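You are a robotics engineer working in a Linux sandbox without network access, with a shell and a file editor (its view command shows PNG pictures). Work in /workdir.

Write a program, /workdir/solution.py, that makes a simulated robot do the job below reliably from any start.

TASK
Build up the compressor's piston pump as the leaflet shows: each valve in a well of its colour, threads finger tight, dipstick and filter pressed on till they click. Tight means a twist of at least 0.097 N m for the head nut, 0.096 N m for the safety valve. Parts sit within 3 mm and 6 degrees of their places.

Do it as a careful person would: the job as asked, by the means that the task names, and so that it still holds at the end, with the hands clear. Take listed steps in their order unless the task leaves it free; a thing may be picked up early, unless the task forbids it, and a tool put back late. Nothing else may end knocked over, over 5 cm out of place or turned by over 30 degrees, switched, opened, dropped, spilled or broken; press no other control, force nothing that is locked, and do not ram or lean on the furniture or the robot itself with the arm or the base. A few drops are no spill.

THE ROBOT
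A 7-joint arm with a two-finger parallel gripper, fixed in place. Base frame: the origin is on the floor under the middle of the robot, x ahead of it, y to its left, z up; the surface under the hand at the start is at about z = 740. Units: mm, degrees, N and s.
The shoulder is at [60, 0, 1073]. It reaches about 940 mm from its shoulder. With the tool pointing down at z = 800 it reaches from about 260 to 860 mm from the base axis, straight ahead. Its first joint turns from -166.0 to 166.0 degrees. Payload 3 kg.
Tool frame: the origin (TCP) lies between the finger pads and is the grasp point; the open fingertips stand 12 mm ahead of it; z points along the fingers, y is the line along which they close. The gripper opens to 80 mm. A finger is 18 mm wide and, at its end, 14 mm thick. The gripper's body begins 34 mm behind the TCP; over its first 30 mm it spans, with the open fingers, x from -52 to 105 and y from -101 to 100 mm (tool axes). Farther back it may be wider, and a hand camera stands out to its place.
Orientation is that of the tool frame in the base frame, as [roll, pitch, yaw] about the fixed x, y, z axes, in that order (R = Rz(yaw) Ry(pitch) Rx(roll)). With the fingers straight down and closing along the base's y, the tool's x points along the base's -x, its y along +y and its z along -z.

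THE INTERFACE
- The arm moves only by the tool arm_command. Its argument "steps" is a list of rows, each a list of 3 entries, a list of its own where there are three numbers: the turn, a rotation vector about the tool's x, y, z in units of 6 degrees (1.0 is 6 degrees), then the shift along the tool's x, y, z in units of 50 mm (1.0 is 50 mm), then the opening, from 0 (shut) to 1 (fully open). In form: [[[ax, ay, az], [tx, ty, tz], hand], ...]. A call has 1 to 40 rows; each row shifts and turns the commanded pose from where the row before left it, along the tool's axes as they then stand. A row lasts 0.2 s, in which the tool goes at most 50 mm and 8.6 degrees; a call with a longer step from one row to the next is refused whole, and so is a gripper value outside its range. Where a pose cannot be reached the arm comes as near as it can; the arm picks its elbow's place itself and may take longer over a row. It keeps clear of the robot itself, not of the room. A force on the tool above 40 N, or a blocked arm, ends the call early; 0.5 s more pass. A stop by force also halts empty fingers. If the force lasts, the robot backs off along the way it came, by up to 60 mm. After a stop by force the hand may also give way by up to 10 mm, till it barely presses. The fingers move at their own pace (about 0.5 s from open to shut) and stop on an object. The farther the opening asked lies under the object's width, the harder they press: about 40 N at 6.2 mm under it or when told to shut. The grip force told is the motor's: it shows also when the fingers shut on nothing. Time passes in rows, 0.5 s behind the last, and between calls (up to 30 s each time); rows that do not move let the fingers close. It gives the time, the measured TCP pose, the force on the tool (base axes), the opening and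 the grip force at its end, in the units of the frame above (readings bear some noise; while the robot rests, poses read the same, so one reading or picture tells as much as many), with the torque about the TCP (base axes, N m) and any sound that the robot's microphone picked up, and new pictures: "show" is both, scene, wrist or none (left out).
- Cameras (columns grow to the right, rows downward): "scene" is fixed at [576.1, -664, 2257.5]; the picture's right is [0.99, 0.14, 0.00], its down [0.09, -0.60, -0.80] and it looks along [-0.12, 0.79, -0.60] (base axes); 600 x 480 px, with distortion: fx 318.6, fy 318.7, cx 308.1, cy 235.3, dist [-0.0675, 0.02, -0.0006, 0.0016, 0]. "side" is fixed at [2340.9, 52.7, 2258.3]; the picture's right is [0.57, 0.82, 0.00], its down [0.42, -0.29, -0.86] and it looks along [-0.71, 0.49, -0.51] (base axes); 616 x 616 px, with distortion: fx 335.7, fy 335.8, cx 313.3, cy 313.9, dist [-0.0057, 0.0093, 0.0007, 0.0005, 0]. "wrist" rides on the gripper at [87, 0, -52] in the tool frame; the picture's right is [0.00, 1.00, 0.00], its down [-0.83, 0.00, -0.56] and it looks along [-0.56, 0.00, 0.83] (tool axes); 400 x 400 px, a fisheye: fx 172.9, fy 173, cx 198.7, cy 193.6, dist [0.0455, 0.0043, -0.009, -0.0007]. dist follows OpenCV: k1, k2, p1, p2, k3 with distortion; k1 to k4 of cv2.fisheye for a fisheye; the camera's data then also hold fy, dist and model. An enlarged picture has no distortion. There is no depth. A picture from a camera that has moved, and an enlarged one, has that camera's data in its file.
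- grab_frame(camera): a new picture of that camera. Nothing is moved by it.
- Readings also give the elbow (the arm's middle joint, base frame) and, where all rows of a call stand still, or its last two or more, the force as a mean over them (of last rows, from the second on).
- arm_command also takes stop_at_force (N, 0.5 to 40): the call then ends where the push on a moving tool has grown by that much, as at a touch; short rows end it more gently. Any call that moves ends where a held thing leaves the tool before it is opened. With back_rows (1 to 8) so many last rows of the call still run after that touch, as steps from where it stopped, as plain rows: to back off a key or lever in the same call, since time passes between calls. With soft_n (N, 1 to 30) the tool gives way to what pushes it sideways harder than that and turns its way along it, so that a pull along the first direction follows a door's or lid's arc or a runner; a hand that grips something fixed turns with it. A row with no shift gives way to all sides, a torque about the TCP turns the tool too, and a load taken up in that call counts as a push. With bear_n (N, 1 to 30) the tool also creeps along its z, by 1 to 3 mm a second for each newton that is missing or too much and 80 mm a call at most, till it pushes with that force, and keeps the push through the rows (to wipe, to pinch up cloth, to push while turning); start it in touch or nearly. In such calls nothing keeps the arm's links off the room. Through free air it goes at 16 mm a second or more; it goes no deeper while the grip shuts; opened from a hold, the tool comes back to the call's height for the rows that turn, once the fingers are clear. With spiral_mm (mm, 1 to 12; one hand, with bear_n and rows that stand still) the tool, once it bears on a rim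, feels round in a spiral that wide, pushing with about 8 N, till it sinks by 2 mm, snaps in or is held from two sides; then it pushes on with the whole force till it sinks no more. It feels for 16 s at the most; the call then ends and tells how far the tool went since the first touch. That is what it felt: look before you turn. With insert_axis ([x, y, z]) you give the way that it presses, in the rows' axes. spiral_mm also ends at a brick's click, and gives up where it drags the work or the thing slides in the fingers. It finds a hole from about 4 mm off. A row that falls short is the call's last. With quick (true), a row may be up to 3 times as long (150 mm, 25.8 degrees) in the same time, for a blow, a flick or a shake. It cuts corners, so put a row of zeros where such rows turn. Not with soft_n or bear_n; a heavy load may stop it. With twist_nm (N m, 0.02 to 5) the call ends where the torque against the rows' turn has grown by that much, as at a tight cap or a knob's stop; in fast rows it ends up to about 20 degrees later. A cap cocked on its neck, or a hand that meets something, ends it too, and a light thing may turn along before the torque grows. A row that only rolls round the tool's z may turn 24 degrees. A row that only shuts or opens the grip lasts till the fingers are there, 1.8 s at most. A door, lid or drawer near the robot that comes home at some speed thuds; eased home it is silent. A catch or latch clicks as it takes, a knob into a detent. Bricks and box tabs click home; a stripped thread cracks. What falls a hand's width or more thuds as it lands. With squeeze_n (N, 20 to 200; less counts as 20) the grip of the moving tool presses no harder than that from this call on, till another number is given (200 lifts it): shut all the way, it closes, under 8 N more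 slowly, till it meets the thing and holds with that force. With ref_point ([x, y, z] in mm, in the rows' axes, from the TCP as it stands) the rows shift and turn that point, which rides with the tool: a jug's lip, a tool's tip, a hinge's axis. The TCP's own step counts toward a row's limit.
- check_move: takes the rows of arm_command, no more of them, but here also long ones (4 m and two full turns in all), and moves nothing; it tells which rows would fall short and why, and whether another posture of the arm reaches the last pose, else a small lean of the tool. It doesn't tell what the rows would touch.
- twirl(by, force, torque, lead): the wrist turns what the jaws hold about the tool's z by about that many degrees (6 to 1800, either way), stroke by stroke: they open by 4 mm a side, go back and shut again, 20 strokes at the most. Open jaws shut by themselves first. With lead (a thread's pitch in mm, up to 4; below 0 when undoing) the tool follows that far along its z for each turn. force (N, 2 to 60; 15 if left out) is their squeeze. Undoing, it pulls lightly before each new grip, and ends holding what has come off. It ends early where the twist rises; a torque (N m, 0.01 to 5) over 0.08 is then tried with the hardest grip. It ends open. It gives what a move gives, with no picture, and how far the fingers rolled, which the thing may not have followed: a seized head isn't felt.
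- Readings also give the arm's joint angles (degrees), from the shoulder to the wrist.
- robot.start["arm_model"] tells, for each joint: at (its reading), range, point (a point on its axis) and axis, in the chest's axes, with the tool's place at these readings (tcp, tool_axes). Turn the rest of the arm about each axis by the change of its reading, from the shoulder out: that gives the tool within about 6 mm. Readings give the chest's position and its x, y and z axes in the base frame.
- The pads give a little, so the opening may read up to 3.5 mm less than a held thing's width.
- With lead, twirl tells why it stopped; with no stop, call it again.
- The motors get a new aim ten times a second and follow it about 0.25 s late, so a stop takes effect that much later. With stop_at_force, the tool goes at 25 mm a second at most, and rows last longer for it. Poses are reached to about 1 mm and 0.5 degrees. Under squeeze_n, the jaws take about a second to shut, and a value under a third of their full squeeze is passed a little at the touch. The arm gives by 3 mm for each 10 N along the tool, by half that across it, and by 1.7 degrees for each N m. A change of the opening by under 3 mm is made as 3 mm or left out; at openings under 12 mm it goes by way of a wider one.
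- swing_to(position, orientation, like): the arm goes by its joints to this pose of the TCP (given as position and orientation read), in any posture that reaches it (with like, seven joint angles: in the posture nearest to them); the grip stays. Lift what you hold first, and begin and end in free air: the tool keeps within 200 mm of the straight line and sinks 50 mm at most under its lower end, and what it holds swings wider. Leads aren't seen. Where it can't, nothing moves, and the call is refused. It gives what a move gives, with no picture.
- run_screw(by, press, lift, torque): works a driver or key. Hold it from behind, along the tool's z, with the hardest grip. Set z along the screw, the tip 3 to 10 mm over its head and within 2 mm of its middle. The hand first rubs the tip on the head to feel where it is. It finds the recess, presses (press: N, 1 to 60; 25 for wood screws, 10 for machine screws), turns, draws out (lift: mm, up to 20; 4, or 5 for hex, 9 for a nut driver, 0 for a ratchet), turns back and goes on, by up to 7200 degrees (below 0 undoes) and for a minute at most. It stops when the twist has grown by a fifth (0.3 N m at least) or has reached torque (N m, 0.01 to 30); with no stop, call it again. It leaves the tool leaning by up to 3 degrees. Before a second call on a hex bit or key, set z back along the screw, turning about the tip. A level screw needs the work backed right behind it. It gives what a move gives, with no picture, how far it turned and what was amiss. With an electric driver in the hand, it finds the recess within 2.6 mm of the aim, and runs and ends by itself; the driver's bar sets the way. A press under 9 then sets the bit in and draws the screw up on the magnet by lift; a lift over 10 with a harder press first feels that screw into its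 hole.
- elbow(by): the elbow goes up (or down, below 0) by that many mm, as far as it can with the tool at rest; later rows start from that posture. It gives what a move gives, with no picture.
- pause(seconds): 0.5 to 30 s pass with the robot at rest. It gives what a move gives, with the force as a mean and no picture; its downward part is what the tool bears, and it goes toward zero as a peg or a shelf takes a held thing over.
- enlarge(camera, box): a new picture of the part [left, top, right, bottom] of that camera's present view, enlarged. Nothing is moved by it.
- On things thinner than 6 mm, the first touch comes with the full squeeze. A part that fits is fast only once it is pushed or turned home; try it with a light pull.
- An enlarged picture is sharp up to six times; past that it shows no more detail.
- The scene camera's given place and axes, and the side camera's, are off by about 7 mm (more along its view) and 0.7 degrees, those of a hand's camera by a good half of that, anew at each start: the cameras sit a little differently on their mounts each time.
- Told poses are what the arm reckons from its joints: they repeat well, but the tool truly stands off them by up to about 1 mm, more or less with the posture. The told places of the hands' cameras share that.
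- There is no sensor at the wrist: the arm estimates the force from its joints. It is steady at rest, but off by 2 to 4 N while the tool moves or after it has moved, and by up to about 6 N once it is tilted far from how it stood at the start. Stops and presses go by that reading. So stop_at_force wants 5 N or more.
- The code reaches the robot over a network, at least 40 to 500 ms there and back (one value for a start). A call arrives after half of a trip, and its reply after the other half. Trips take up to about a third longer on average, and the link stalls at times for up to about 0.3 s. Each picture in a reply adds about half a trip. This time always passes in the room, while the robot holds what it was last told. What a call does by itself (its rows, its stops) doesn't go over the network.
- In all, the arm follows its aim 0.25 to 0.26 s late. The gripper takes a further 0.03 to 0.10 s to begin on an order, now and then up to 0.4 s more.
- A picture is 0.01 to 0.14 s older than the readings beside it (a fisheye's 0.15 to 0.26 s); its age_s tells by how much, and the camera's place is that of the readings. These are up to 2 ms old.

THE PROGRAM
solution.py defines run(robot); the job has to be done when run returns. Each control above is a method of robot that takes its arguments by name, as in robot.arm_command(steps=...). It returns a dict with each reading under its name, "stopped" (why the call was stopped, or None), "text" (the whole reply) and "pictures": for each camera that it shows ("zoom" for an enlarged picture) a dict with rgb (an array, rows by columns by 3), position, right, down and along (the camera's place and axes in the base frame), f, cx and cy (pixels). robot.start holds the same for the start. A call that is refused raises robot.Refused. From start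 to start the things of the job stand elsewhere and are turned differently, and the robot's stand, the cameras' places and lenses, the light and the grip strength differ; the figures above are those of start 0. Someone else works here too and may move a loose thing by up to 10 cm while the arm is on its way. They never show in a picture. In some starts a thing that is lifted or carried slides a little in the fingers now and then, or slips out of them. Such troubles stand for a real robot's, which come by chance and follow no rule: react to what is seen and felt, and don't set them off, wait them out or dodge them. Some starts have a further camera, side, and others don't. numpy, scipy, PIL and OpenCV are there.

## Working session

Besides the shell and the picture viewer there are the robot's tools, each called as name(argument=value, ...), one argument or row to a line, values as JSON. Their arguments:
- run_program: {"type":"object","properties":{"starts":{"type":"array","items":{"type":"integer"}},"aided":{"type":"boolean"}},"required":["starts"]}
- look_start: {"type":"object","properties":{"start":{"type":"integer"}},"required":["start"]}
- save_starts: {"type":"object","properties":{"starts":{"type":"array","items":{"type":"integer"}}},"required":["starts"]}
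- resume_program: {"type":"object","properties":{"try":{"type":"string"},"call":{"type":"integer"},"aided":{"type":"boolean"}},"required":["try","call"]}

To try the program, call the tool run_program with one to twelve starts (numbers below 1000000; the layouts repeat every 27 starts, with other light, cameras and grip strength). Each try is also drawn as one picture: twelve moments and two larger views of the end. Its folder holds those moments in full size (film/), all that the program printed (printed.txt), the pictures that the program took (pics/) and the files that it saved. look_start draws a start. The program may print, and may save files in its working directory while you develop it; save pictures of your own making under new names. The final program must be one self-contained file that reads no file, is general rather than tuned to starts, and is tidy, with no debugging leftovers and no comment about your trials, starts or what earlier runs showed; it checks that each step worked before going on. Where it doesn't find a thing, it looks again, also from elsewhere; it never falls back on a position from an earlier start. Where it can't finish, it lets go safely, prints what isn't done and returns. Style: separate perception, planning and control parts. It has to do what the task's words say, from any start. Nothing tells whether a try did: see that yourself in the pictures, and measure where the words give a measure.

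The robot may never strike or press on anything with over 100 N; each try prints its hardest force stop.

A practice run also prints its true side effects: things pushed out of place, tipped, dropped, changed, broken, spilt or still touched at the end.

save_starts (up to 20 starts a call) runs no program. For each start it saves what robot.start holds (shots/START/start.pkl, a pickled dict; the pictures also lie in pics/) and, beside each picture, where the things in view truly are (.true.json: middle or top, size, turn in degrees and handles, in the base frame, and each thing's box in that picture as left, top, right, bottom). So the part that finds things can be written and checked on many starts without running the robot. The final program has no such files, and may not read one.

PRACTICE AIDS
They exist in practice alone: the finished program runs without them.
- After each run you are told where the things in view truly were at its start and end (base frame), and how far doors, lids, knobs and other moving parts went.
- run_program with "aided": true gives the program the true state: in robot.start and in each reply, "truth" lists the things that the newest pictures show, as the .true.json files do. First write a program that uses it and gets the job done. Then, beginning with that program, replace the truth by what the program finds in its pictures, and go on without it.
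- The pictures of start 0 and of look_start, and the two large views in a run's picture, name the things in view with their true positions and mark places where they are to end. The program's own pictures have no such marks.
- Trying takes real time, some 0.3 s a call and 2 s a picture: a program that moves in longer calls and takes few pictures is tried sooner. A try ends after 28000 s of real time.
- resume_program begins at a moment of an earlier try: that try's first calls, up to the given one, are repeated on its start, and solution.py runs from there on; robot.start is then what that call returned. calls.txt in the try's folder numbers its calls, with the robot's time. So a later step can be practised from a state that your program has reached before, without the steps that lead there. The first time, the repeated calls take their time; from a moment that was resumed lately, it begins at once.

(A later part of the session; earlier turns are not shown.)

```bash
cd /workdir && cat src/d_spot.py src/d_z_scene.py
```

```text
def tones_of(colours):
    """How pink, how warm and how bright colours are, with the camera's soft highlights undone."""
    red, green, blue = np.moveaxis(np.log(0.03 - np.log(1 - np.float32(colours) / 290)), -1, 0)
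    return np.stack([(red + blue) / 2 - green, (red - blue) / 2, (red + green + blue) / 3], -1)


def bench_colour(pictures):
    colours = np.vstack([picture.smooth[::4, ::4].reshape(-1, 3) for picture in pictures])
    pinkness = tones_of(colours)[:, 0]
    return np.median(colours[pinkness < np.percentile(pinkness, 10) + 0.06], axis=0)


def power(table):
    return np.einsum("hnc,hnc->h", table, table) / table.shape[1]


class View:
    """A picture in tones, taken against the bench as it is lit round each place."""

    WEIGHTS = np.float32([2.0, 1.0, 0.4])

    def __init__(self, picture, bench, level):
        self.picture = picture
        size = picture.rgb.shape[1::-1]
        small = cv2.resize(picture.smooth, None, fx=0.25, fy=0.25, interpolation=cv2.INTER_AREA)
        grid = np.mgrid[2:size[1]:4, 2:size[0]:4][::-1].transpose(1, 2, 0)
        clear = ~picture.hand.hides(picture.on_level(grid.reshape(-1, 2), 0), picture.camera.p)
        clear = np.float32(clear.reshape(grid.shape[:2]))
        off = np.abs(tones_of(small) - tones_of(bench))
        is_bench = (clear * (off[..., 0] < 0.1) * (off[..., 1] < 0.3))[..., None]
        share = cv2.GaussianBlur(is_bench, (0, 0), 6)[..., None]
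        filling = (cv2.GaussianBlur(small * is_bench, (0, 0), 6) + 0.02 * bench) / (share + 0.02)
        width = 2 * int(min(15 * picture.focal / (picture.camera.p[2] - level), 49)) + 1
        light = cv2.medianBlur(np.uint8(np.where(is_bench, small, filling)), width)
        self.clear = np.float32(cv2.resize(clear, size) > 0.9)
        self.tones = ((tones_of(picture.smooth) - cv2.resize(tones_of(light), size))
                      * self.WEIGHTS * self.clear[..., None])
        self.bare = self.clear * (np.linalg.norm(self.tones * (1, 1, 0.4), axis=2) < 0.2).astype(np.float32)

    def at(self, image, points):
        """One of this view's images at a table of points; zero where they are out of view."""
        pixels = self.picture.project(points).astype(np.float32)
        return cv2.remap(image, pixels[..., 0], pixels[..., 1], cv2.INTER_LINEAR)

    def likeness(self, look, positions, axes, stride=1):
        """How well a look fits, up to 1, with its frame at each of these positions and axes."""
        wanted = np.float32([PAINTS[paint] for paint in look.paints[::stride]]) * self.WEIGHTS
        points, around = (positions[:, None] + points[::stride] @ axes.transpose(0, 2, 1)
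                          for points in (look.points, look.around))
        seen, beside = self.at(self.tones, points), self.at(self.tones, around)
        strength = (wanted ** 2).sum() / len(wanted)
        shared = np.einsum("hnc,nc->h", seen, wanted) / len(wanted)
        clutter = (np.maximum(beside @ unit(wanted[0]), 0) ** 2).mean(1) + 0.1 * power(beside)
        clutter += strength * (1 - self.at(self.clear, around).mean(1))
        cosine = shared / np.sqrt(strength * (power(seen) + clutter) + 1e-9)
        return cosine * np.interp(shared / strength, (0, 0.5, 1.8, 4), (0, 1, 1, 0))

    def match(self, look, places, level, stride=1):
        """The likeness of a look at each of these places: rows of x, y and yaw."""
        positions = np.c_[places[:, :2], np.full(len(places), level)]
        return self.likeness(look, positions, turn(np.outer(places[:, 2], Z)), stride)

    def spot(self, look, level, count=3, wanted=None):
        """Where a look shows at this level: likenesses and poses. Places may be limited by a test."""
        rng, tone = np.random.default_rng(0), PAINTS[look.paints[0]] * self.WEIGHTS
        along = self.tones @ unit(tone)
        pixels = np.argwhere((along > 0.35 * np.linalg.norm(tone))
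                             & (along > 0.75 * np.linalg.norm(self.tones, axis=2)))[:, ::-1]
        anchors = self.picture.on_level(pixels, level + look.points[0, 2])
        cell = np.clip(look.size / 15, 1.3, 6)
        anchors = anchors[np.unique(np.round(anchors[:, :2] / cell) @ (1, 1e5), return_index=True)[1]]
        if wanted:
            anchors = anchors[wanted(anchors)]
        yaws = np.arange(0, look.period if look.period > 60 else 1, np.clip(1200 / look.size, 3, 20))
        anchors = rng.permutation(anchors)[:30000 // len(yaws)]
        places = np.vstack([np.c_[(anchors - turn(yaw * Z) @ look.points[0])[:, :2],
                                  np.full(len(anchors), yaw)] for yaw in yaws])
        if not len(places):
            return []
        rough = self.match(look, places, level, stride=1 + len(look.points) // 20)
        places = places[np.argsort(-rough)[:1000]]
        scores, found = self.match(look, places, level), []
        while len(found) < count and scores.max() > 0.35:
            best = places[np.argmax(scores)]
            scores[np.hypot(*(places - best)[:, :2].T) < max(look.size / 2, 10)] = 0
            for spread in (1.0, 0.5, 0.25):
                steps = rng.normal(0, spread, (120, 3)) * (cell, cell, 500 / look.size * (len(yaws) > 1))
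                near = self.match(look, best + steps, level)
                best = best + steps[np.argsort(near)[-8:]].mean(0)
            found.append((near.max(), Pose.level((*best[:2], level), best[2]) @ look.resting))
        return sorted(found, key=lambda item: -item[0])


def likeness_in(views, look, pose):
    """How well a thing with this pose has this look in these views."""
    frame = pose @ look.resting.inverse()
    return np.mean([view.likeness(look, frame.p[None], frame.R[None])[0] for view in views])


def settle(views, look, pose):
    """The pose near this one, lifted and tilted as need be, in which a look fits all views best."""
    rng, frame = np.random.default_rng(0), pose @ look.resting.inverse()
    spread = np.array([5, 5, 8, 12, 12, 12])
    mean, scatter = np.zeros(6), np.diag(spread ** 2)
    for _ in range(8):
        steps = rng.multivariate_normal(mean, scatter, 300)
        scores = sum(view.likeness(look, frame.p + steps[:, :3], turn(steps[:, 3:]) @ frame.R)
                     for view in views) - 0.01 * ((steps / spread) ** 2).sum(1)
        best = steps[np.argsort(scores)[-30:]]
        mean, scatter = best.mean(0), 1.5 * np.cov(best.T)
    return Pose(frame.p + mean[:3], turn(mean[3:]) @ frame.R) @ look.resting


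@dataclass(eq=False)
class Thing(Body):
    kind: Kind

    def measure(self, pictures, reach, yaw, others, tilt=0.0):
        """Fits the thing's edges, on the level unless it may tilt. Returns pose and agreement."""
        if self.kind.period == ROUND and abs(self.pose.R[2, 2]) > 0.99:
            yaw = 0
        return locate(self, pictures, (reach, reach, tilt / 3, tilt, tilt, yaw), others, Pose(self.middle))


def make_out(kind, looks, views, level, near, others):
    """How well a thing of this kind fits these views near a point, and the thing as it fits best.

    In one view it is taken to rest at the level; in several it may also lean, or lie higher.
    """
    pictures, is_free, rated = [view.picture for view in views], len(views) > 1, []
    for look in looks:
        reach = look.size / 2 + 20
        for _, seen in views[0].spot(look, level, 1, lambda points: apart(points, near) < reach):
            frame = seen @ look.resting.inverse()
            for yaw in (0, 180) if look.period == 360 else (0,):
                guess = frame @ Pose.level((0, 0, 0), yaw) @ look.resting
                thing = Thing(kind.shape, settle(views, look, guess) if is_free else guess, kind)
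                spin = 30 if look.period == 60 else max(5, 250 / look.size)
                thing.pose, agreement = thing.measure(pictures, 3, spin, others, tilt=6 * is_free)
                rated.append((agreement * likeness_in(views, look, thing.pose), thing))
    return max(rated, key=lambda pair: pair[0], default=(0.0, None))


class Scene:
    """What is known to be where. Its maps have the robot in their middle."""

    CELL, SIZE = 2.5, 1000

    def __init__(self):
        self.level = 740.0  # the bench's top
        self.colour = None  # the bench's colour
        self.bench = np.zeros((self.SIZE, self.SIZE), np.uint8)  # where the bench has been seen
        self.pump = None
        self.fixtures = [Body(Shape([post(115, 0, 1200)]), Pose(SHOULDER * (1, 1, 0)))]
        self.loose, self.fitted = [], []
        self.strayed = set()  # the kinds of which a thing has fallen or been moved

    def bodies(self, without=None):
        return [body for body in self.fixtures + self.loose + self.fitted if body is not without]

    def of_kind(self, kind):
        return [thing for thing in self.loose if thing.kind is kind]

    def lacks(self, kind):
        return sum(thing.kind is kind for thing in self.loose + self.fitted) < kind.count

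    def covers(self, points, eye):
        """Tells for each point whether a known body stands there, or between it and the eye."""
        return np.any([body.hides(points, eye) for body in self.bodies()], axis=0)

    def add(self, thing):
        """Takes in a thing, in place of any smaller ones that were mere spots on it."""
        self.loose = [other for other in self.loose if thing.distance(other.middle[None])[0] > 0] + [thing]
        if thing.kind in GASKET_KINDS and thing.pose.tilt < 3 and abs(thing.bottom - self.level - 14) < 3:
            self.fixtures.append(Body(GASKET_REST, thing.pose))

    def forget(self, thing):
        """Gives up a thing's place, and that of the block under it. Returns their kinds."""
        holders = [other for other in self.of_kind(BLOCK_KIND) if other.distance(thing.pose.p[None])[0] < 0]
        self.loose = [other for other in self.loose if other not in (thing, *holders)]
        self.strayed.add(thing.kind)
        return [other.kind for other in (thing, *holders)]

    def room(self, points, enough, without=None):
        """The least distance from any body to any of these points, up to what is enough."""
        low, high = points.min(0) - enough, points.max(0) + enough
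        return min((body.room(points, enough) for body in self.bodies(without)
                    if np.linalg.norm(body.pose.p - np.clip(body.pose.p, low, high)) < body.shape.radius),
                   default=enough)

    def cells(self, points):
        return points[:, :2] / self.CELL + self.SIZE / 2

    def map_bench(self, view):
        pixels = view.picture.centre + dots((-90, 90), (-90, 90), 0)[:, :2]
        cells = self.cells(view.picture.on_level(pixels, self.level))
        warp = cv2.getPerspectiveTransform(np.float32(pixels), np.float32(cells))
        bare = cv2.erode(np.uint8(view.bare), np.ones((5, 5)))
        self.bench |= cv2.warpPerspective(bare, warp, self.bench.shape, flags=cv2.INTER_NEAREST)


class Relief:
    """Maps of a scene: how high things stand, each made wider by a margin, and the free bench."""

    def __init__(self, scene, without, margin=0.0):
        self.scene, self.heights = scene, np.full(scene.bench.shape, scene.level, np.float32)
        outlines = [body.pose @ solid.skin(8 if solid.is_round else np.inf)
                    for body in scene.bodies(without) for solid in body.shape.solids]
        for points in sorted(outlines, key=lambda points: points[:, 2].max()):
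            hull = cv2.convexHull(np.int32(np.round(scene.cells(points))))
            cv2.fillConvexPoly(self.heights, hull, points[:, 2].max())
        is_empty = self.heights < scene.level + 0.5
        bench = cv2.morphologyEx(scene.bench | ~is_empty, cv2.MORPH_CLOSE, np.ones((35, 35)))
        self.free = cv2.distanceTransform(bench * is_empty, cv2.DIST_L2, 3) * scene.CELL
        width = 2 * round(margin / scene.CELL) + 1
        self.heights = cv2.dilate(self.heights, cv2.getStructuringElement(cv2.MORPH_ELLIPSE, (width, width)))

    def read(self, table, points):
        columns, rows = np.int32(np.clip(np.round(self.scene.cells(points)), 0, self.scene.SIZE - 1)).T
        return table[rows, columns]

    def room(self, points):
        """How far the bare bench extends round each point."""
        return self.read(self.free, points)

    def depth(self, points):
        """How far these points have to be lifted till all are clear."""
        return np.max(self.read(self.heights, points) - points[:, 2])
```

```bash
cd /workdir && cat src/e_planning.py
```

```text
# ======================================================================================
# Planning
# ======================================================================================

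ALOFT = 1035.0  # the tool travels at this height, over everything on the bench,
ALOFT_RADIUS = 700.0  # and no farther than this from the shoulder
SCREW_LIFT = 2.2  # a screwed part is turned this much higher up than it is taken
SEATED = 2.0  # a part that is no farther over its seat than this sits in it
EASY_TWIST = 45.0  # the middle of the wrist's range, as a twist against the arm's bearing


def radius_of(point):
    return np.hypot(*(point - SHOULDER)[:2])


def polar_pose(angle, radius, height, twist=0.0, lean=0.0):
    """A tool pose as seen from the shoulder. A lean above zero points the fingers outward."""
    position = SHOULDER * (1, 1, 0) + radius * heading(angle) + height * Z
    return Pose(position, turn(angle * Z) @ turn(-lean * Y) @ fingers_down(twist))


def twist_of(tool):
    """How far the hand is turned about its fingers, against the arm's bearing."""
    upright = turn(swing(tool.R[:, 2], -Z)) @ tool.R
    return wrap(bearing(-upright[:, 0]) - bearing(tool.p - SHOULDER) - EASY_TWIST) + EASY_TWIST


def poses_between(start, goal, spacing=15.0, degrees=8.0):
    """Poses on the straight way to a goal, with the hand turning the way that the wrist can."""
    ends = np.array([np.r_[tool.p, swing(-Z, tool.R[:, 2]), bearing(tool.p - SHOULDER) + twist_of(tool)]
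                     for tool in (start, goal)])
    change = ends[1] - ends[0]
    count = max(np.hypot(*change[:2]) / spacing, np.linalg.norm(change[3:]) / degrees)
    return [Pose(row[:3], turn(row[3:6]) @ fingers_down(row[6]))
            for row in np.linspace(*ends, int(count) + 2)]


class Kinematics:
    """The arm's chain of joints, and its postures with the elbow up."""

    MARGIN = 6.0
    LEAST_BEND = 32.0  # an elbow that is straighter than this follows badly

    def __init__(self, start):
        model = start["arm_model"]
        chest = Pose(start["chest position"], np.array(start["chest axes"]).T)
        self.zero, self.range = np.array(model["at"]), np.array(model["range"], float)
        self.range += (self.MARGIN, -self.MARGIN)
        self.range[3, 0] = self.LEAST_BEND
        self.points, self.axes = chest @ model["point"], np.array(model["axis"]) @ chest.R.T
        self.tool = chest @ Pose(model["tcp"], np.array(model["tool_axes"]).T)

    def chain(self, angles):
        """The joints' points and axes, and the tool's pose, at these angles."""
        moved, points, axes = Pose(), [], []
        for point, axis, change in zip(self.points, self.axes, np.radians(angles - self.zero)):
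            points.append(moved @ point)
            axes.append(moved.R @ axis)
            rotation = cv2.Rodrigues(axis * change)[0]
            moved = moved @ Pose(point - rotation @ point, rotation)
        return np.array(points), np.array(axes), moved @ self.tool

    def posture(self, tool):
        """The joint angles for a tool pose, or None where it is out of easy reach."""
        angles = np.array([bearing(tool.p - SHOULDER), 20, 0, 100, 0, 60, -twist_of(tool)])
        free = [0, 1, 3, 4, 5, 6]
        for _ in range(25):
            points, axes, reached = self.chain(angles)
            miss = np.r_[(tool.p - reached.p) / 300, cv2.Rodrigues(tool.R @ reached.R.T)[0][:, 0]]
            if np.abs(miss).max() < 1e-3:
                within = (angles >= self.range[:, 0]) & (angles <= self.range[:, 1])
                is_singular = abs(angles[5]) < 12 and abs(angles[4]) > 30
                return angles if within.all() and not is_singular else None
            slopes = np.c_[np.cross(axes, reached.p - points) / 300, axes][free]
            step = np.degrees(np.linalg.solve(slopes @ slopes.T + 1e-4 * np.eye(6), slopes @ miss))
            angles[free] += step / max(1.0, np.abs(step).max() / 20)
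        return None

    def wrist_skin(self, angles):
        """Points all over the wrist and the forearm."""
        points, axes, _ = self.chain(angles)
        along = axes[4] * np.sign(axes[4] @ (points[3] - points[5]))
        return Pose(points[5], np.c_[along, np.cross(axes[5], along), axes[5]]) @ WRIST_SKIN

    def ascent(self, tool):
        """The way from a pose up to where the arm may swing, and the posture there, or None."""
        straight = (tool.shifted(max(0.0, z - tool.p[2]) * Z) for z in (970, 930, 890))
        clear = next((pose for pose in straight if self.posture(pose) is not None), None)
        inward = -heading(bearing(tool.p - SHOULDER))
        for shift in (0, 40, -40, 80, -80, -120, 130, -170) if clear else ():
            shift += max(0.0, radius_of(tool.p) - ALOFT_RADIUS)
            above = tool.shifted(shift * inward + max(0.0, ALOFT - tool.p[2]) * Z)
            angles = self.posture(above)
            if angles is not None:
                return clear, above, angles
        return None


@dataclass(eq=False)
class Grasp:
    """The tool's pose in a part's frame, the part's width there, and what speaks against it."""
    pose: Pose
    width: float
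    cost: float
    floor: float  # the fingertips stay this far over the part's lowest point
    roll: float  # the hand comes in tipped sideways by this much
    skew: float  # the part turns by this much as the jaws shut on it,
    rake: float  # and one finger draws it this far to the middle

    @property
    def opening(self):
        return self.width + 11 + 2 * abs(self.rake)

    def settled(self, part):
        """The pose that a part takes as the jaws shut."""
        return part.pose @ Pose.level((0, 0, 0), self.skew) @ Pose(self.rake * Y)

    def at(self, part):
        """The tool's pose on a part."""
        tool, reach = self.settled(part) @ self.pose @ Pose(axes=turn(self.roll * X)), self.opening / 2 + 14
        tips = tool @ dots((-9, 9), (-reach, reach), FINGERTIP)
        return tool.shifted(max(0.0, part.bottom + self.floor - tips[:, 2].min()) * Z)

    def hold(self, part):
        """The part's pose in the tool's frame once the jaws have shut."""
        return Pose((self.settled(part).inverse() @ self.at(part).p) * (1, 0, 1), self.pose.R).inverse()


def grasps(height, width, leans=(0,), shifts=(0,), rolls=(0,), skews=(0,), rakes=(0,), floors=(1.5,),
           azimuths=(0,), cost=0):
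    """All grasps with these leans, shifts, rolls, skews and rakes, each either way."""
    signed = [sorted({sign * value for value in values for sign in (1, -1)})
              for values in (leans, shifts, rolls, skews, rakes)]
    found = []
    for lean, shift, roll, skew, rake, floor, azimuth in itertools.product(*signed, floors, azimuths):
        pose = Pose((shift, 0, height), fingers_down(azimuth) @ turn(lean * Y))
        oddness = (8 * abs(shift) / width + abs(roll) / 2 + abs(skew) / 8 + 2 * abs(rake) ** 0.5
                   + 2 * floors.index(floor))
        found.append(Grasp(pose, width, cost + oddness, floor, roll, skew, rake))
    return found


def slab_grasps(height, *args, **options):
    return grasps(height, 56, *args, azimuths=(0, 180), **options)


def side_on(choices):
    """The grasps in which the hand camera does not look along the part's axis."""
    return [grasp for grasp in choices if abs(unit(grasp.pose @ CAMERA[0].pose.p - grasp.pose.p)[2]) < 0.88]


@dataclass(eq=False)
class Step:
    """One part and how it is fitted. Heights count from its seat."""
    kind: Kind
    seat: tuple  # in the pump's frame
    entry: float  # the height at which the part may first touch
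    rest: float  # the height to which it is lowered
    fitting: list  # the grasps with which it can be fitted
    spare: list  # the grasps with which it can be moved to a better place, or set upright
    squeeze: float = 40.0
    gap: float = 5.0  # how far each finger opens when it lets go
    finish: str = "lay"  # or "press" or "screw"
    turns: int = 0  # the length of its thread
    twist: float = 0.0  # what counts as tight, in N m

    def height_in(self, seat, pose):
        """How high a part with this pose is over its seat, or infinity if it is aside or askew."""
        off = seat.inverse() @ pose
        is_turned = self.kind.period == 360 and abs(off.yaw) > 4
        return np.inf if np.hypot(*off.p[:2]) > 2.2 or off.tilt > 4.5 or is_turned else abs(off.p[2])


def leaflet_steps():
    """The leaflet's steps in their order."""
    slight, steep, any_lean = range(0, 50, 5), range(36, 145, 9), range(0, 181, 6)
    gasket = slab_grasps(7, (0, 10, 20, 30), (0, 10, 20), (0, 4), floors=(-6, 0))
    dipstick = [*grasps(20, 14, steep), *grasps(2, 20, steep, floors=(2, 7.5), cost=2),
                *grasps(-23, 3.7, steep, floors=(3,), cost=5)]
    valve = grasps(8, 19, any_lean, (0, 3), floors=(1.5, 7.5)) + grasps(8, 19, any_lean, rakes=(22,))
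    nut = [*grasps(6, 13, any_lean, (0, 3), skews=(0, 15, 30)),
           *grasps(6, 13, any_lean, skews=(0, 30), rakes=(25,))]
    return [
        Step(COPPER_KIND, (0, 0, 0), STUD_TOP, 8, gasket, slab_grasps(7, slight, (0, 25, 50), floors=(-6, 0)),
             squeeze=20),
        Step(DIPSTICK_KIND, OIL_HOLE, 36, 1.5, side_on(grasps(22, 14, (50, 57, 64, 85, 90, 95))),
             side_on(dipstick), squeeze=200, finish="press"),
        Step(PLATE_KIND, (0, 0, 1.5), STUD_TOP - 1.5, 0, slab_grasps(14, (0, 12)),
             slab_grasps(8, any_lean, (0, 20, 38, 52), (0, 4), rakes=(0, 6), floors=(1.5, 4))),
        *[Step(VALVE_KINDS["blue" if y > 0 else "red"], (x, y, 5.5), 6, 0, grasps(19.5, 17), valve, gap=2)
          for x, y in WELLS],
        Step(MINT_KIND, (0, 0, 11.5), STUD_TOP - 11.5, 8, gasket,
             slab_grasps(7, slight, (0, 25, 50), floors=(-6, 0)), squeeze=20),
        Step(HEAD_KIND, (0, 0, 13), STUD_TOP - 13, 0, slab_grasps(25) + slab_grasps(27, (12,)),
             slab_grasps(25, range(0, 181, 8), (0, 15, 30), (0, 5, 10)), squeeze=200),
        *[Step(NUT_KIND, (x, y, 39), STUD_TOP - 39, 8.2, grasps(13.5, 13), nut, gap=2.75,
               finish="screw", turns=6, twist=0.097)
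          for x, y in STUDS],
        Step(SAFETY_KIND, (BOSS, 0, 44), 8.2, 3.6,
             [*grasps(24, 17, range(0, 36, 7), rolls=(0, 7), skews=(0, 15), floors=(12,)),
              *grasps(21, 17, range(45, 91, 9), skews=(30,), cost=2)],
             grasps(17, 17, steep, skews=(30,)) + grasps(31, 13, any_lean, skews=(0, 30), cost=3),
             gap=3, finish="screw", turns=3, twist=0.096),
        Step(BASE_KIND, (SPIGOT, 0, 55), 12.2, 1.5, grasps(23.5, 19), grasps(6, 49, any_lean),
             squeeze=200, finish="press"),
        Step(ELEMENT_KIND, (SPIGOT, 0, 60.3), 12.7, 0, grasps(22, 36),
             grasps(13, 36, any_lean, floors=(1.5, 8)), squeeze=20),
        Step(COVER_KIND, (SPIGOT, 0, 60.3), 22, 1.5, grasps(20, 50),
             grasps(15, 50, any_lean, floors=(1.5, 8)), squeeze=200, finish="press")]


@dataclass
class Plan:
    """A part is taken as if it had the pose source, for its seat at the pose target or to be put down."""
    grasp: Grasp
    source: Pose
    target: Pose = None


def alike(pose, period):
    """The poses in which a thing with this period is the same as in this one."""
    return [pose @ Pose.level((0, 0, 0), yaw) for yaw in np.arange(0, 360, period or 15)]


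def best_of(rated):
    """Of pairs of a rating (or None) and a choice, the one that is rated best, or two Nones."""
    return max((pair for pair in rated if pair[0] is not None), key=lambda pair: pair[0],
               default=(None, None))


def release(kind, hold, opening):
    """How best to let go of a part so held, on the bench: a cost, the hand's lean and the part's drop.

    A part that has fallen over is turned as far upright as the hand can lean, and tips the rest.
    """
    leans = np.arange(-90, 91, 1.5)
    ups = (fingers_down(0) @ turn(np.outer(leans, Y)))[:, 2]
    skin = hand_skin(opening)[::3]
    lowest = (skin @ ups.T - np.where(skin[:, 2:] > -7, 0.5, 5)).min(0)
    drops = np.maximum((hold @ kind.shape.skin(3) @ ups.T).min(0) - lowest, 0)
    tilts = np.degrees(np.arccos(np.clip(ups @ hold.R[:, 2], -1, 1)))
    rests = np.array([look.resting.tilt for look in kind.looks])
    goal = rests.max() if kind.lies else 0
    results = goal if kind.lies else rests[np.abs(tilts[:, None] + 15 - rests).argmin(1)]
    costs = np.abs(results - goal) / 3 + np.abs(tilts - results) / 6 + drops / 2 + np.abs(leans) / 20
    best = np.argmin(costs)
    return costs[best], leans[best], drops[best]


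def rests_so(kind, pose, level):
    """Whether a part that is let go in this pose will stay as it is."""
    return (Body(kind.shape, pose).bottom < level + 7
            and any(abs(look.resting.tilt - pose.tilt) < 4 for look in kind.looks))


class Planner:
    """Chooses poses of the hand that are in reach and clear of everything in the scene."""

    AMPLE = 12.0  # more room round the hand than this is no better
    BEST = 6 * AMPLE ** 0.5
    HEADROOM = 18.0  # what is carried keeps this far over other things

    def __init__(self, kinematics, scene):
        self.kinematics, self.scene = kinematics, scene

    def rate(self, tool, opening, part=None, least=1.2):
        """How good a pose of the hand is, or None where it will not do."""
        skin = hand_skin(opening)
        points = tool @ skin
        if np.min(points[:, 2] - np.where(skin[:, 2] > -7, -1, 2.5)) < self.scene.level:
            return None
        room = self.scene.room(points, self.AMPLE, part)
        angles = self.kinematics.posture(tool) if room >= least else None
        if angles is None or self.kinematics.ascent(tool) is None:
            return None
        points = self.kinematics.wrist_skin(angles)
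        wrist_room = min(self.scene.room(points, 2 * self.AMPLE, part),
                         points[:, 2].min() - self.scene.level)
        if wrist_room < 3:
            return None
        return 6 * np.sqrt(min(room, wrist_room / 2)) - (abs(twist_of(tool) - EASY_TWIST) / 90) ** 3

    def ways(self, part, choices):
        """The grasps that come from above, each with its cost and the part in the turns that suit it."""
        pose, period = part.pose, part.kind.period
        if period == ROUND:
            is_lying = abs(pose.R[2, 2]) < 0.94
            side = np.cross(Z, pose.R[:, 2]) if is_lying else self.scene.pump.pose.R[:, 1]
            pose, period = pose @ Pose.level((0, 0, 0), bearing(side @ pose.R) - 90), 180 * is_lying
        guises = [Body(part.shape, guise) for guise in alike(pose, period)]
        verticals, found = np.array([guise.pose.R[2] for guise in guises]), []
        for grasp in choices:
            ups = verticals @ turn(grasp.skew * Z) @ grasp.pose.R
            suits = (ups[:, 2] < -0.4) & (np.abs(ups[:, 1]) < 0.4)
            if suits.any():
                lean = np.degrees(np.arccos(min(1.0, -ups[suits, 2].mean())))
                found.append((grasp.cost + lean / 4, grasp, list(itertools.compress(guises, suits))))
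        return found

    def taking(self, part, grasp, guises):
        """The rating of the best of these turns of a part for a grasp, and that one."""
        def rate(guise):
            tool = grasp.at(guise)
            if part.room(tool @ hand_skin(grasp.opening), 2) < 0.5:
                return None
            return self.rate(tool, grasp.opening, part)
        return best_of((rate(guise), guise) for guise in guises)

    def stroke(self, step, seat):
        """Where the hand begins its strokes on a screwed part, and how far it can roll in each."""
        grasp = step.fitting[0]
        tools = [seat @ Pose(grasp.pose.p + SCREW_LIFT * Z, fingers_down(-angle))
                 for angle in range(0, 360, 10)]
        ratings = np.array([self.rate(tool, grasp.width + 2 * step.gap, least=0.2) or 0 for tool in tools])
        return best_of((rating + span / 30 if rating > 0 else None, (tool, span))
                       for first, tool in enumerate(tools) for span in (60, 120, 180, 240)
                       for rating in [np.roll(ratings, -first)[:span // 10 + 1].min()])[1]

    def seating(self, step, seat, part, width, hold):
        """The rating of the best of the poses that a part so held may have in its seat, and that one."""
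        poses = alike(seat, 360 if step.kind.period == 360 else 6 if step.gap < 3 else 15)
        if step.finish == "screw" and hold.R[2, 2] < -0.999:
            stroke = self.stroke(step, seat)
            poses = [Pose(seat.p, turn((stroke[0] @ hold).yaw * Z))] if stroke else poses
        return best_of((self.rate(pose @ Pose(step.rest * Z) @ hold.inverse(), width + 2 * step.gap, part, 0.2),
                        pose) for pose in poses)

    def fitting(self, part, step, seat):
        """The best plan to take a part from where it is straight to its seat, or None."""
        best, plan = -np.inf, None
        for cost, grasp, guises in sorted(self.ways(part, step.fitting), key=lambda way: way[0]):
            taken, guise = self.taking(part, grasp, guises) if best < self.BEST - cost else (None, None)
            if taken is not None and best < taken - cost:
                seated, target = self.seating(step, seat, part, grasp.width, grasp.hold(guise))
                if seated is not None and best < min(taken, seated + 6) - cost:
                    best, plan = min(taken, seated + 6) - cost, Plan(grasp, guise.pose, target)
        return plan

    def moving(self, part, step):
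        """The best plan to take a part so that it can be put down in a better way, or None."""
        ways = [(cost + release(part.kind, grasp.hold(guises[0]), grasp.opening)[0], grasp, guises)
                for cost, grasp, guises in self.ways(part, step.spare)]
        best, plan = -np.inf, None
        for cost, grasp, guises in sorted(ways, key=lambda way: way[0]):
            taken, guise = self.taking(part, grasp, guises) if best < self.BEST - cost else (None, None)
            if taken is not None and best < taken - cost:
                best, plan = taken - cost, Plan(grasp, guise.pose)
        return plan

    def placing(self, part, hold, opening, step, seat):
        """A pose on bare bench for a part so held, if possible one from which it can be fitted."""
        _, lean, drop = release(part.kind, hold, opening)
        spots = np.array([polar_pose(angle, radius, self.scene.level).p
                          for angle in range(-60, 121, 3) for radius in range(470, 701, 25)])
        room = Relief(self.scene, part).room(spots) - 0.6 * part.shape.radius
        merits = np.where(room > 10, np.minimum(room, 60) - apart(spots, part.middle) / 20, -np.inf)
        fallback = None
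        for _ in range(16):
            spot = spots[np.argmax(merits)]
            merits[apart(spots, spot) < 45] -= 1000
            rated = []
            for azimuth, lift in itertools.product(range(0, 360, 30), (0, 15) if drop > 10 else (0,)):
                body = Body(part.shape, Pose(axes=fingers_down(azimuth) @ turn(lean * Y)) @ hold)
                body.pose = body.pose.shifted(spot + (drop + lift) * Z - (*body.middle[:2], body.bottom))
                if self.scene.room(body.pose @ body.shape.skin(8), 10, part) >= 10:
                    rating = self.rate(body.pose @ hold.inverse(), opening, part, 6)
                    rated += [(rating - lift / 5, body)] if rating else []
            for _, body in sorted(rated, key=lambda pair: -pair[0])[:2]:
                fallback = fallback or body.pose
                if not rests_so(part.kind, body.pose, self.scene.level) or self.fitting(
                        Thing(part.shape, body.pose, part.kind), step, seat):
                    return body.pose
        return fallback

    def awkward(self, steps):
        """The parts, each with its step, that could not go straight to their seats in their turn."""
        scene = copy.copy(self.scene)
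        scene.loose, scene.fitted = list(scene.loose), list(scene.fitted)
        ahead, found = Planner(self.kinematics, scene), []
        for step in steps:
            seat = scene.pump.pose @ Pose(step.seat)
            parts = scene.of_kind(step.kind)
            part = next((part for part in parts if ahead.fitting(part, step, seat)), None)
            if parts and part is None:
                part = parts[0]
                found.append((part, step))
            scene.loose = [other for other in scene.loose if other is not part]
            scene.fitted.append(Thing(step.kind.shape, seat, step.kind))
        return found

    def carrying(self, start, goal, part, hold, width):
        """A way for the hand and what it holds, or None.

        It keeps low up to some point, and from there on high enough for the rest. Of such ways it
        is the one on which a part that slips out would come to the least harm.
        """
        skin = np.vstack([hand_skin(width), hold @ part.shape.skin(4)])
        outline = hold @ part.shape.skin(np.inf)
        tight, wide = Relief(self.scene, part), Relief(self.scene, part, 10)

        def harm(way):
            points = np.array([tool @ outline for tool in way])
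            risks = np.clip(1 - tight.room(points.reshape(-1, 3)) / 70, 0, 1).reshape(len(way), -1).mean(1)
            middles = points.mean(1)
            lengths = np.linalg.norm(np.diff(middles, axis=0), axis=1)
            return lengths @ ((middles[:, 2] - self.scene.level) * (1 + 4 * risks))[1:]

        def climb(tool, height):
            heights = np.linspace(tool.p[2], height, 2 + int(abs(height - tool.p[2]) / 20))
            return [Pose((*tool.p[:2], z), tool.R) for z in heights[1:-1]]

        def by_way_of(stop, heights_of):
            low, high = poses_between(start, stop), poses_between(stop, goal)
            heights = heights_of(low + high)
            if None in heights:
                return None
            heights = minimum_filter1d(maximum_filter1d(heights, 7), 5)
            rest = np.maximum.accumulate(heights[len(low):][::-1])[::-1]
            low = [Pose((*tool.p[:2], z), tool.R) for tool, z in zip(low, heights)]
            high = [Pose((*tool.p[:2], z), tool.R) for tool, z in zip(high, rest)]
            return [start, *climb(start, heights[0]), *low, *climb(low[-1], rest[0]), *high]

        def roughly(route):
            return [tool.p[2] + wide.depth(tool @ outline) + self.HEADROOM for tool in route]

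        def exactly(route):
            return [self.lowest(tool, skin, wide if k else tight) for k, tool in enumerate(route)]

        spots = goal.p + dots(range(-315, 316, 45), range(-315, 316, 45), 0)
        spots = spots[tight.room(spots + goal.R @ outline.mean(0)) > 35]
        stops = [Pose(spot, goal.R) for spot in (goal.p, start.p, *spots)]
        stops.sort(key=lambda stop: harm(by_way_of(stop, roughly)))
        ways = filter(None, (by_way_of(stop, exactly) for stop in stops[:8] + [goal]))
        return min(ways, key=harm, default=None)

    def lowest(self, tool, skin, relief):
        """The least height at which the tool and the wrist are clear and in reach here, or None."""
        tool = tool.shifted((relief.depth(tool @ skin) + self.HEADROOM) * Z)
        for _ in range(6):
            angles = self.kinematics.posture(tool)
            lift = 25 if angles is None else relief.depth(self.kinematics.wrist_skin(angles)) + self.HEADROOM
            if lift < 1:
                return tool.p[2]
            tool = tool.shifted(lift * Z)
        return None

    def viewpoint(self, target, mount, twist=0.0):
        """A pose, high up, from which the hand camera looks down on a point of the bench."""
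        rated = []
        for azimuth in bearing(target - SHOULDER) + np.arange(-90, 181, 45):
            for lean in (34, 24, 12, 0, -12):
                axes = fingers_down(azimuth) @ turn(lean * Y)
                along, offset = axes @ mount.R[:, 2], axes @ mount.p
                distance = max(390, (ALOFT + offset[2] - target[2]) / -along[2])
                tool = Pose(target - distance * along - offset, axes)
                if radius_of(tool.p) <= ALOFT_RADIUS:
                    rated.append((lean - abs(wrap(twist_of(tool) - twist)) / 12, tool))
        rated.sort(key=lambda pair: -pair[0])
        return next((tool for _, tool in rated if self.rate(tool, FULL_OPENING, least=10)), None)

    def closeups(self, thing):
        """Up to two poses from which the hand camera sees a thing well, each from another side."""
        points = thing.middle + (thing.corners() - thing.middle) * (1, 1, 0) + 4 * Z
        others, rated = self.scene.bodies(thing), []
        for azimuth, height in itertools.product(range(0, 360, 30), (80, 130, 190)):
            tool = Pose(thing.middle + height * Z, fingers_down(azimuth))
            rating = self.rate(tool, FULL_OPENING, least=10)
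            if rating:
                hidden = np.any([body.hides(points, tool @ CAMERA[0].pose.p) for body in others], axis=0)
                rated.append((rating - 30 * hidden.mean() - height / 30, tool))
        first = best_of(rated)[1]
        second = best_of((rating + min(tool.angle_to(first), 90) / 5, tool)
                         for rating, tool in rated if tool.angle_to(first) > 45)[1]
        return [tool for tool in (first, second) if tool]
```

```bash
cd /workdir && cat src/f_control.py src/g_scout.py
```

```text
# ======================================================================================
# Control
# ======================================================================================

ROLL = 23.0  # the most that the hand rolls about its fingers in one row


class Trouble(Exception):
    """A step did not go as planned."""


class Lost(Trouble):
    """A part is not where it was thought to be."""


class Missing(Lost):
    """The hand came for a part in vain."""


class Unfinished(Exception):
    """The job cannot be taken any further."""


class OutOfReach(Trouble):
    """The arm cannot get to a pose."""


def rows_through(start, poses, opening, step=40.0, degrees=8.0):
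    """The rows of arm_command that take the tool straight from one pose to the next."""
    rows = []
    for goal in poses:
        rotation = turn_vector(start.R.T @ goal.R)
        count = max(1, int(np.ceil(max(np.linalg.norm(goal.p - start.p) / step,
                                       np.linalg.norm(rotation) / degrees))))
        for k in range(count):
            shift = (start.R @ turn(rotation * k / count)).T @ (goal.p - start.p) / count
            rows.append([(rotation / count / 6).tolist(), (shift / 50).tolist(),
                         float(opening / FULL_OPENING)])
        start = goal
    return rows


class Arm:
    """Moves the tool and the fingers, and keeps the latest readings."""

    def __init__(self, robot):
        self.robot, self.kinematics = robot, Kinematics(robot.start)
        self.sounds = ""
        self.read(robot.start)
        self.aim = self.pose
        self.opening_aim = FULL_OPENING

    def read(self, reply):
        self.reply = reply
        axes = Rotation.from_euler("xyz", reply["orientation"], degrees=True).as_matrix()
        self.pose = Pose(reply["position"], axes)
        self.opening = reply["opening"]
        self.force = np.array(reply["ft_force"])
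        self.sounds += str(reply.get("heard") or "")

    def call(self, control, **arguments):
        """Runs a control that moves the arm. Returns why it was stopped, or None."""
        try:
            self.read(control(**arguments))
        except self.robot.Refused as refusal:
            self.aim = self.pose
            raise OutOfReach(f"a move was refused: {refusal}") from None
        stopped = self.reply["stopped"]
        if stopped:
            self.aim = self.pose
            if "left the tool" in stopped:
                raise Lost("it slipped out of the fingers")
        return stopped

    def send(self, rows, **options):
        for first in range(0, len(rows), 40):
            if self.call(self.robot.arm_command, steps=rows[first:first + 40], show="none", **options):
                break
        return self.reply["stopped"]

    def follow(self, poses, step=40.0, degrees=8.0, rest=0, **options):
        """Goes through these poses. Returns why it was stopped, or None."""
        start, self.aim = self.aim, poses[-1]
        poses = [*poses] + [poses[-1]] * rest
        return self.send(rows_through(start, poses, self.opening_aim, step, degrees), **options)

    def move(self, *poses, **options):
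        """Goes through these poses in free air."""
        stopped = self.follow(poses, rest=2, **options)
        miss, twist = np.linalg.norm(self.pose.p - self.aim.p), self.pose.angle_to(self.aim)
        if miss > 2.5 or twist > 1.5:
            self.aim = self.pose
        if stopped or miss > 12 or twist > 5:
            raise Trouble(f"the arm did not get through: {stopped or 'it fell short'}")

    def rise(self):
        if self.pose.p[2] < ALOFT - 20:
            way = self.kinematics.ascent(self.aim)
            self.follow(way[:2] if way else [self.aim.shifted((ALOFT - self.aim.p[2]) * Z)], rest=2)
            self.aim = self.pose
        if self.pose.p[2] < ALOFT - 70:
            raise Trouble("the arm did not get up")

    def swing_to(self, goal, angles):
        axes = goal.R @ turn((0.01, 0.01, 0))  # roll and yaw are not defined at a pitch of just 90
        orientation = Rotation.from_matrix(axes).as_euler("xyz", degrees=True)
        stopped = self.call(self.robot.swing_to, position=goal.p.tolist(),
                            orientation=orientation.tolist(), like=angles.tolist())
        self.aim = self.pose
        if stopped:
            raise Trouble(f"the arm did not get through: {stopped}")

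    def travel(self, goal):
        """Goes up, across and down again, and arrives with the elbow up."""
        way = self.kinematics.ascent(goal)
        if way is None:
            raise OutOfReach("a pose is out of reach")
        clear, above, angles = way
        self.rise()
        try:
            self.swing_to(above, angles)
        except OutOfReach:
            for angle in np.linspace(bearing(self.pose.p - SHOULDER), angles[0], 4):
                via = polar_pose(angle, 520, ALOFT + 50, EASY_TWIST)
                self.swing_to(via, self.kinematics.posture(via))
            self.swing_to(above, angles)
        if np.linalg.norm(goal.p - above.p) > 1:
            self.move(clear, goal)

    def lag(self, pose):
        """What has to be added to an aim for the tool to be there, if it now has this pose."""
        return np.r_[self.aim.p - pose.p, turn_vector(self.aim.R @ pose.R.T)]

    def set_opening(self, width, squeeze=200):
        self.opening_aim = min(width, FULL_OPENING)
        self.follow([self.aim], rest=2, squeeze_n=squeeze)

    def stroke(self, end, opening):
        """Shuts the fingers, rolls to a pose, opens them and rolls back."""
        start, self.aim, self.opening_aim = self.aim, Pose(end.p, self.aim.R), opening
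        rows = rows_through(start, [start, end, end], 0, degrees=ROLL)
        rows += rows_through(end, [end, self.aim, self.aim], opening, degrees=ROLL)
        if self.send(rows):
            raise Trouble(f"a stroke did not get through: {self.reply['stopped']}")

    @property
    def has_heard_a_click(self):
        return "snap" in self.sounds or "click" in self.sounds

    def holds(self, width):
        return self.opening_aim == 0 and abs(self.opening - width + 0.5) < 4


def offset(pose, lag):
    return Pose(pose.p + lag[:3], turn(lag[3:]) @ pose.R)


class Eye:
    """Takes pictures with the hand camera."""

    def __init__(self, robot, arm):
        self.robot, self.arm = robot, arm
        self.lens = robot.start["pictures"]["wrist"]
        self.told_mounts = [arm.pose.inverse() @ self.told_pose(self.lens)]
        self.mount = self.told_mounts[0]

    @staticmethod
    def told_pose(data):
        axes = np.array([data["right"], data["down"], data["along"]]).T
        return Pose(data["position"], Rotation.from_matrix(axes).as_matrix())

    def look(self, points, margin=6.0):
        """An enlarged picture of these points, with a margin in pixels of the plain picture."""
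        rays = (self.arm.pose @ self.mount).inverse() @ np.atleast_2d(points)
        angle = np.arctan2(np.linalg.norm(rays[:, :2], axis=1), rays[:, 2])
        angle = angle * (1 + sum(k * angle ** (2 * n + 2) for n, k in enumerate(self.lens["dist"])))
        centre = np.array([self.lens["cx"], self.lens["cy"]])
        pixels = np.clip(self.lens["f"] * angle[:, None] * unit(rays[:, :2]), -140, 140) + centre
        half = np.clip(np.ptp(pixels, axis=0).max() / 2 + margin, 28, 110)
        middle = np.clip((pixels.min(0) + pixels.max(0)) / 2, centre - 150 + half, centre + 150 - half)
        return self.zoom(np.r_[middle - half, middle + half])

    def zoom(self, box):
        data = self.robot.enlarge(camera="wrist", box=[float(b) for b in box])["pictures"]["zoom"]
        told = self.told_pose(data)
        if len(self.told_mounts) < 12:
            self.told_mounts.append(self.arm.pose.inverse() @ told)
        axes = Rotation.from_matrix([mount.R for mount in self.told_mounts]).mean().as_matrix()
        told_mount = Pose(np.mean([mount.p for mount in self.told_mounts], axis=0), axes)
        opening = self.arm.opening if self.arm.opening < FULL_OPENING - 1 else FULL_OPENING - 0.1
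        return Picture(data, told @ told_mount.inverse(), self.mount, opening)


class Scout:
    """Takes the hand camera where it has to look, and keeps the scene up to date."""

    WIDE = (99, 90, 299, 290)
    FINGERS = (105, 170, 295, 340)
    ROUND_THE_PUMP = [(-390, -110), (-390, 130), (-130, 150), (-130, -140),
                      (130, -140), (130, 150), (390, 130), (390, -110)]
    FARTHER_OUT = [(600, 0), (260, 0), (0, 120), (0, -120), (-260, 0), (-600, 0)]
    SURE, POSSIBLE = 0.45, 0.25  # how well a thing has to fit its pictures

    def __init__(self, arm, eye, scene, planner):
        self.arm, self.eye, self.scene, self.planner = arm, eye, scene, planner
        self.doubts = []  # things that were made out but poorly, each with how well it fitted
        self.misses = []  # things that were not there when the hand came for them

    def view(self, picture):
        return View(picture, self.scene.colour, self.scene.level)

    def go_to(self, tool):
        """Takes the open hand to a pose. Returns whether it got there."""
        self.arm.rise()
        if self.arm.opening_aim < FULL_OPENING:
            self.arm.set_opening(FULL_OPENING)
        try:
            self.arm.travel(tool)
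        except OutOfReach:
            return False
        return True

    def overlook(self, target, twist=0.0):
        """A wide picture of the bench round a point, or None where the arm cannot get one."""
        tool = self.planner.viewpoint(np.r_[target[:2], self.scene.level], self.eye.mount, twist)
        return self.eye.zoom(self.WIDE) if tool and self.go_to(tool) else None

    def close_pictures(self, thing, margin):
        return [self.eye.look(thing.corners(), margin)
                for tool in self.planner.closeups(thing) if self.go_to(tool)]

    def find_pump(self):
        """Finds the pump, and with it the bench's height and how the camera sits on the hand."""
        middle = bearing(self.arm.pose.p - SHOULDER) / 2
        pictures = []
        for angle in sorted(range(-60, 121, 30), key=lambda angle: abs(angle - middle)):
            target = polar_pose(angle, 550, 0).p
            for least in (0.4, 0.6):
                picture = self.overlook(target)
                if picture is None:
                    break
                if least < 0.5:
                    self.eye.mount = rough_mount(self.eye.zoom(self.FINGERS))[0]
                    picture.camera = picture.tool @ self.eye.mount
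                pictures.append(picture)
                self.scene.colour = bench_colour(pictures)
                likeness, pose = best_of(self.view(picture).spot(PUMP_KIND.looks[0], self.scene.level))
                if pose is None or likeness < least:
                    break
                target = pose.p
            else:
                fits = [locate(Body(PUMP, guess), [picture], (12, 12, 3, 0, 0, 5), slack=2.5)
                        for guess in alike(pose, 180)]
                if any(self.measure_pump(pose) for pose, _ in sorted(fits, key=lambda fit: -fit[1])):
                    return
        raise Trouble("the pump was not found")

    def measure_pump(self, pose):
        """Looks at the pump from four sides. Returns whether it is there and faces that way."""
        fingers = [self.eye.look(self.arm.pose @ (dots((-9, 9), (40 * side, 54 * side), 3) + z * Z), 4)
                   for side in (1, -1) for z in [np.array([[-9], [9], [9], [-9]])]]
        outline = pose @ np.vstack([dots((-70, 70), (-30, 30), 0), dots((-70, 70), (-30, 30), 50), OIL_HOLE])
        pictures = [self.eye.look(outline)
                    for azimuth in bearing(pose.p - SHOULDER) + np.array([-50, 20, 90, 160])
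                    if self.go_to(Pose(pose.p + 175 * Z + 35 * heading(azimuth), fingers_down(azimuth)))]
        if len(pictures) < 2:
            return False
        pose = locate(Body(PUMP, pose), pictures, (4, 4, 5, 0, 0, 2))[0]
        mount, pose, agreement = calibrate(self.eye.mount, pose, fingers, pictures)
        reversed_agreement = refine(Body(PUMP, alike(pose, 180)[1]), pictures, (1, 1, 1, 0, 0, 1))[1]
        tag('pumpag', ag=agreement[:len(pictures)].mean(), rev=reversed_agreement)
        if agreement[:len(pictures)].mean() < max(0.5, reversed_agreement):
            return False
        self.eye.mount, self.scene.level = mount, pose.p[2] - DECK_HEIGHT
        self.scene.pump = Body(PUMP, pose)
        self.scene.fixtures.append(self.scene.pump)
        return True

    def is_new(self, thing, eye):
        """Whether a thing is lacking, and neither a known one nor twice missed at this place."""
        misses = sum(miss.kind is thing.kind and np.linalg.norm(miss.middle - thing.middle) < 5
                     for miss in self.misses)
        return (self.scene.lacks(thing.kind) and misses < 3
                and not self.scene.covers(thing.middle[None] + 2.5 * Z, eye)[0])

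    def looks_of(self, kind):
        return kind.looks if kind in self.scene.strayed or kind is LEAFLET_KIND else kind.looks[:1]

    def sightings(self, view, kinds, level):
        """What seems to show of these kinds at a level, the likeliest first."""
        scene, eye = self.scene, view.picture.camera.p

        def is_open(points):
            is_borne = level == scene.level or scene.pump.distance(points * (1, 1, 0) + scene.level * Z) < 1
            return is_borne & ~scene.covers(points + 3 * Z, eye)
        found = [(likeness, Thing(kind.shape, pose, kind)) for kind in kinds for look in self.looks_of(kind)
                 for likeness, pose in view.spot(look, level, kind.count + 2, is_open)
                 if likeness > (0.55 if kind in scene.strayed else 0.72)]
        return sorted(found, key=lambda pair: -pair[0])

    def examine(self, target, twist, levels):
        """Looks at these levels round a point for the things whose places are not known."""
        scene, picture = self.scene, self.overlook(target, twist)
        if picture is None:
            return
        view, eye, strays, tried = self.view(picture), picture.camera.p, [], []
        scene.map_bench(view)
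        for level in levels:
            kinds = [kind for kind in BENCH_KINDS
                     if scene.lacks(kind) and (level == scene.level or kind in scene.strayed)]
            for likeness, thing in self.sightings(view, kinds, level):
                kind, middle = thing.kind, thing.middle
                if not self.is_new(thing, eye) or any(
                        other.kind is kind and np.linalg.norm(other.middle - middle) < 10 for other in tried):
                    continue
                if kind is LEAFLET_KIND:
                    behind = scene.pump.pose.inverse() @ thing.pose
                    if likeness > 0.87 and behind.p[1] > 100 and abs(behind.yaw) < 20:
                        scene.add(thing)
                    continue
                tried.append(thing)
                zoom = self.view(self.eye.look(thing.corners(), 14))
                fit, thing = make_out(kind, self.looks_of(kind), [zoom], level, middle, scene.bodies())
                tag('confirm', kind=kind.name, wide=likeness, fit=fit, at=middle, level=level)
                if kind in scene.strayed and fit > 0.6 * self.POSSIBLE:
                    strays.append((fit, thing, level))
                elif thing:
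                    self.take_in(fit, thing)
        for _, thing, level in sorted(strays, key=lambda stray: -stray[0])[:3]:
            if self.is_new(thing, eye):
                views = [self.view(picture) for picture in self.close_pictures(thing, 30)]
                if views:
                    self.take_in(*make_out(thing.kind, thing.kind.looks, views, level, thing.middle, scene.bodies()))

    def take_in(self, fit, thing):
        if fit > self.SURE:
            self.scene.add(thing)
        elif fit > self.POSSIBLE:
            self.doubts.append((fit, thing))

    def search(self, kinds, near=None, levels=()):
        """Looks till nothing of these kinds lacks: near a point, at these levels on the pump, and all over.

        What is still lacking then is taken to be the likeliest of the things that were in doubt.
        """
        scene, self.doubts = self.scene, []
        bench, pump = [scene.level], scene.pump.pose
        spots = [pump @ (x, y, 0) for x, y in self.ROUND_THE_PUMP]
        looks = []
        if near is not None:
            spots.sort(key=lambda spot: apart(spot, near))
            looks = [(near, twist, bench) for twist in (0, 135)]
            place = 0 if apart(near, pump.p) < 70 else 2
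            looks[place:place] = [(pump.p, twist, levels) for twist in (0, 135)]
        looks += [(spot, 0, bench) for spot in spots + [pump @ (x, y, 0) for x, y in self.FARTHER_OUT]]
        looks += [(spot, 135, bench) for spot in spots]
        for look in looks:
            if any(map(scene.lacks, kinds)):
                self.examine(*look)
        for _, thing in sorted(self.doubts, key=lambda pair: -pair[0]):
            if self.is_new(thing, thing.middle + 3 * Z):
                scene.add(thing)

    def inspect(self, part, step, seat):
        """Measures where a part that was let go in its seat has come to sit, if it can be made out."""
        others, spin = self.scene.bodies(part), {360: 1, 60: 30, ROUND: 0}[step.kind.period]
        pose, agreement = locate(part, [self.eye.look(part.corners(), 10)], (1, 1, 4, 2, 2, spin), others)
        tag('inspect', off=np.r_[(seat.inverse() @ pose).p, pose.tilt], agreement=agreement)
        if agreement > 0.5 and step.height_in(seat, pose) < SEATED and step.kind is not PLATE_KIND:
            return
        pictures = self.close_pictures(part, 16)
        fits = [locate(Body(part.shape, part.pose.shifted(height * Z)), pictures, (2, 2, 6, tilt, tilt, spin), others)
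                for height, tilt in [(0, 2), *[(height, 15) for height in np.arange(3, step.entry + 3, 8)]]]
        pose, agreement = max(fits, key=lambda fit: fit[1])
        tag('inspect', off=np.r_[(seat.inverse() @ pose).p, pose.tilt], agreement=agreement)
        if agreement > 0.5:
            part.pose = pose
```

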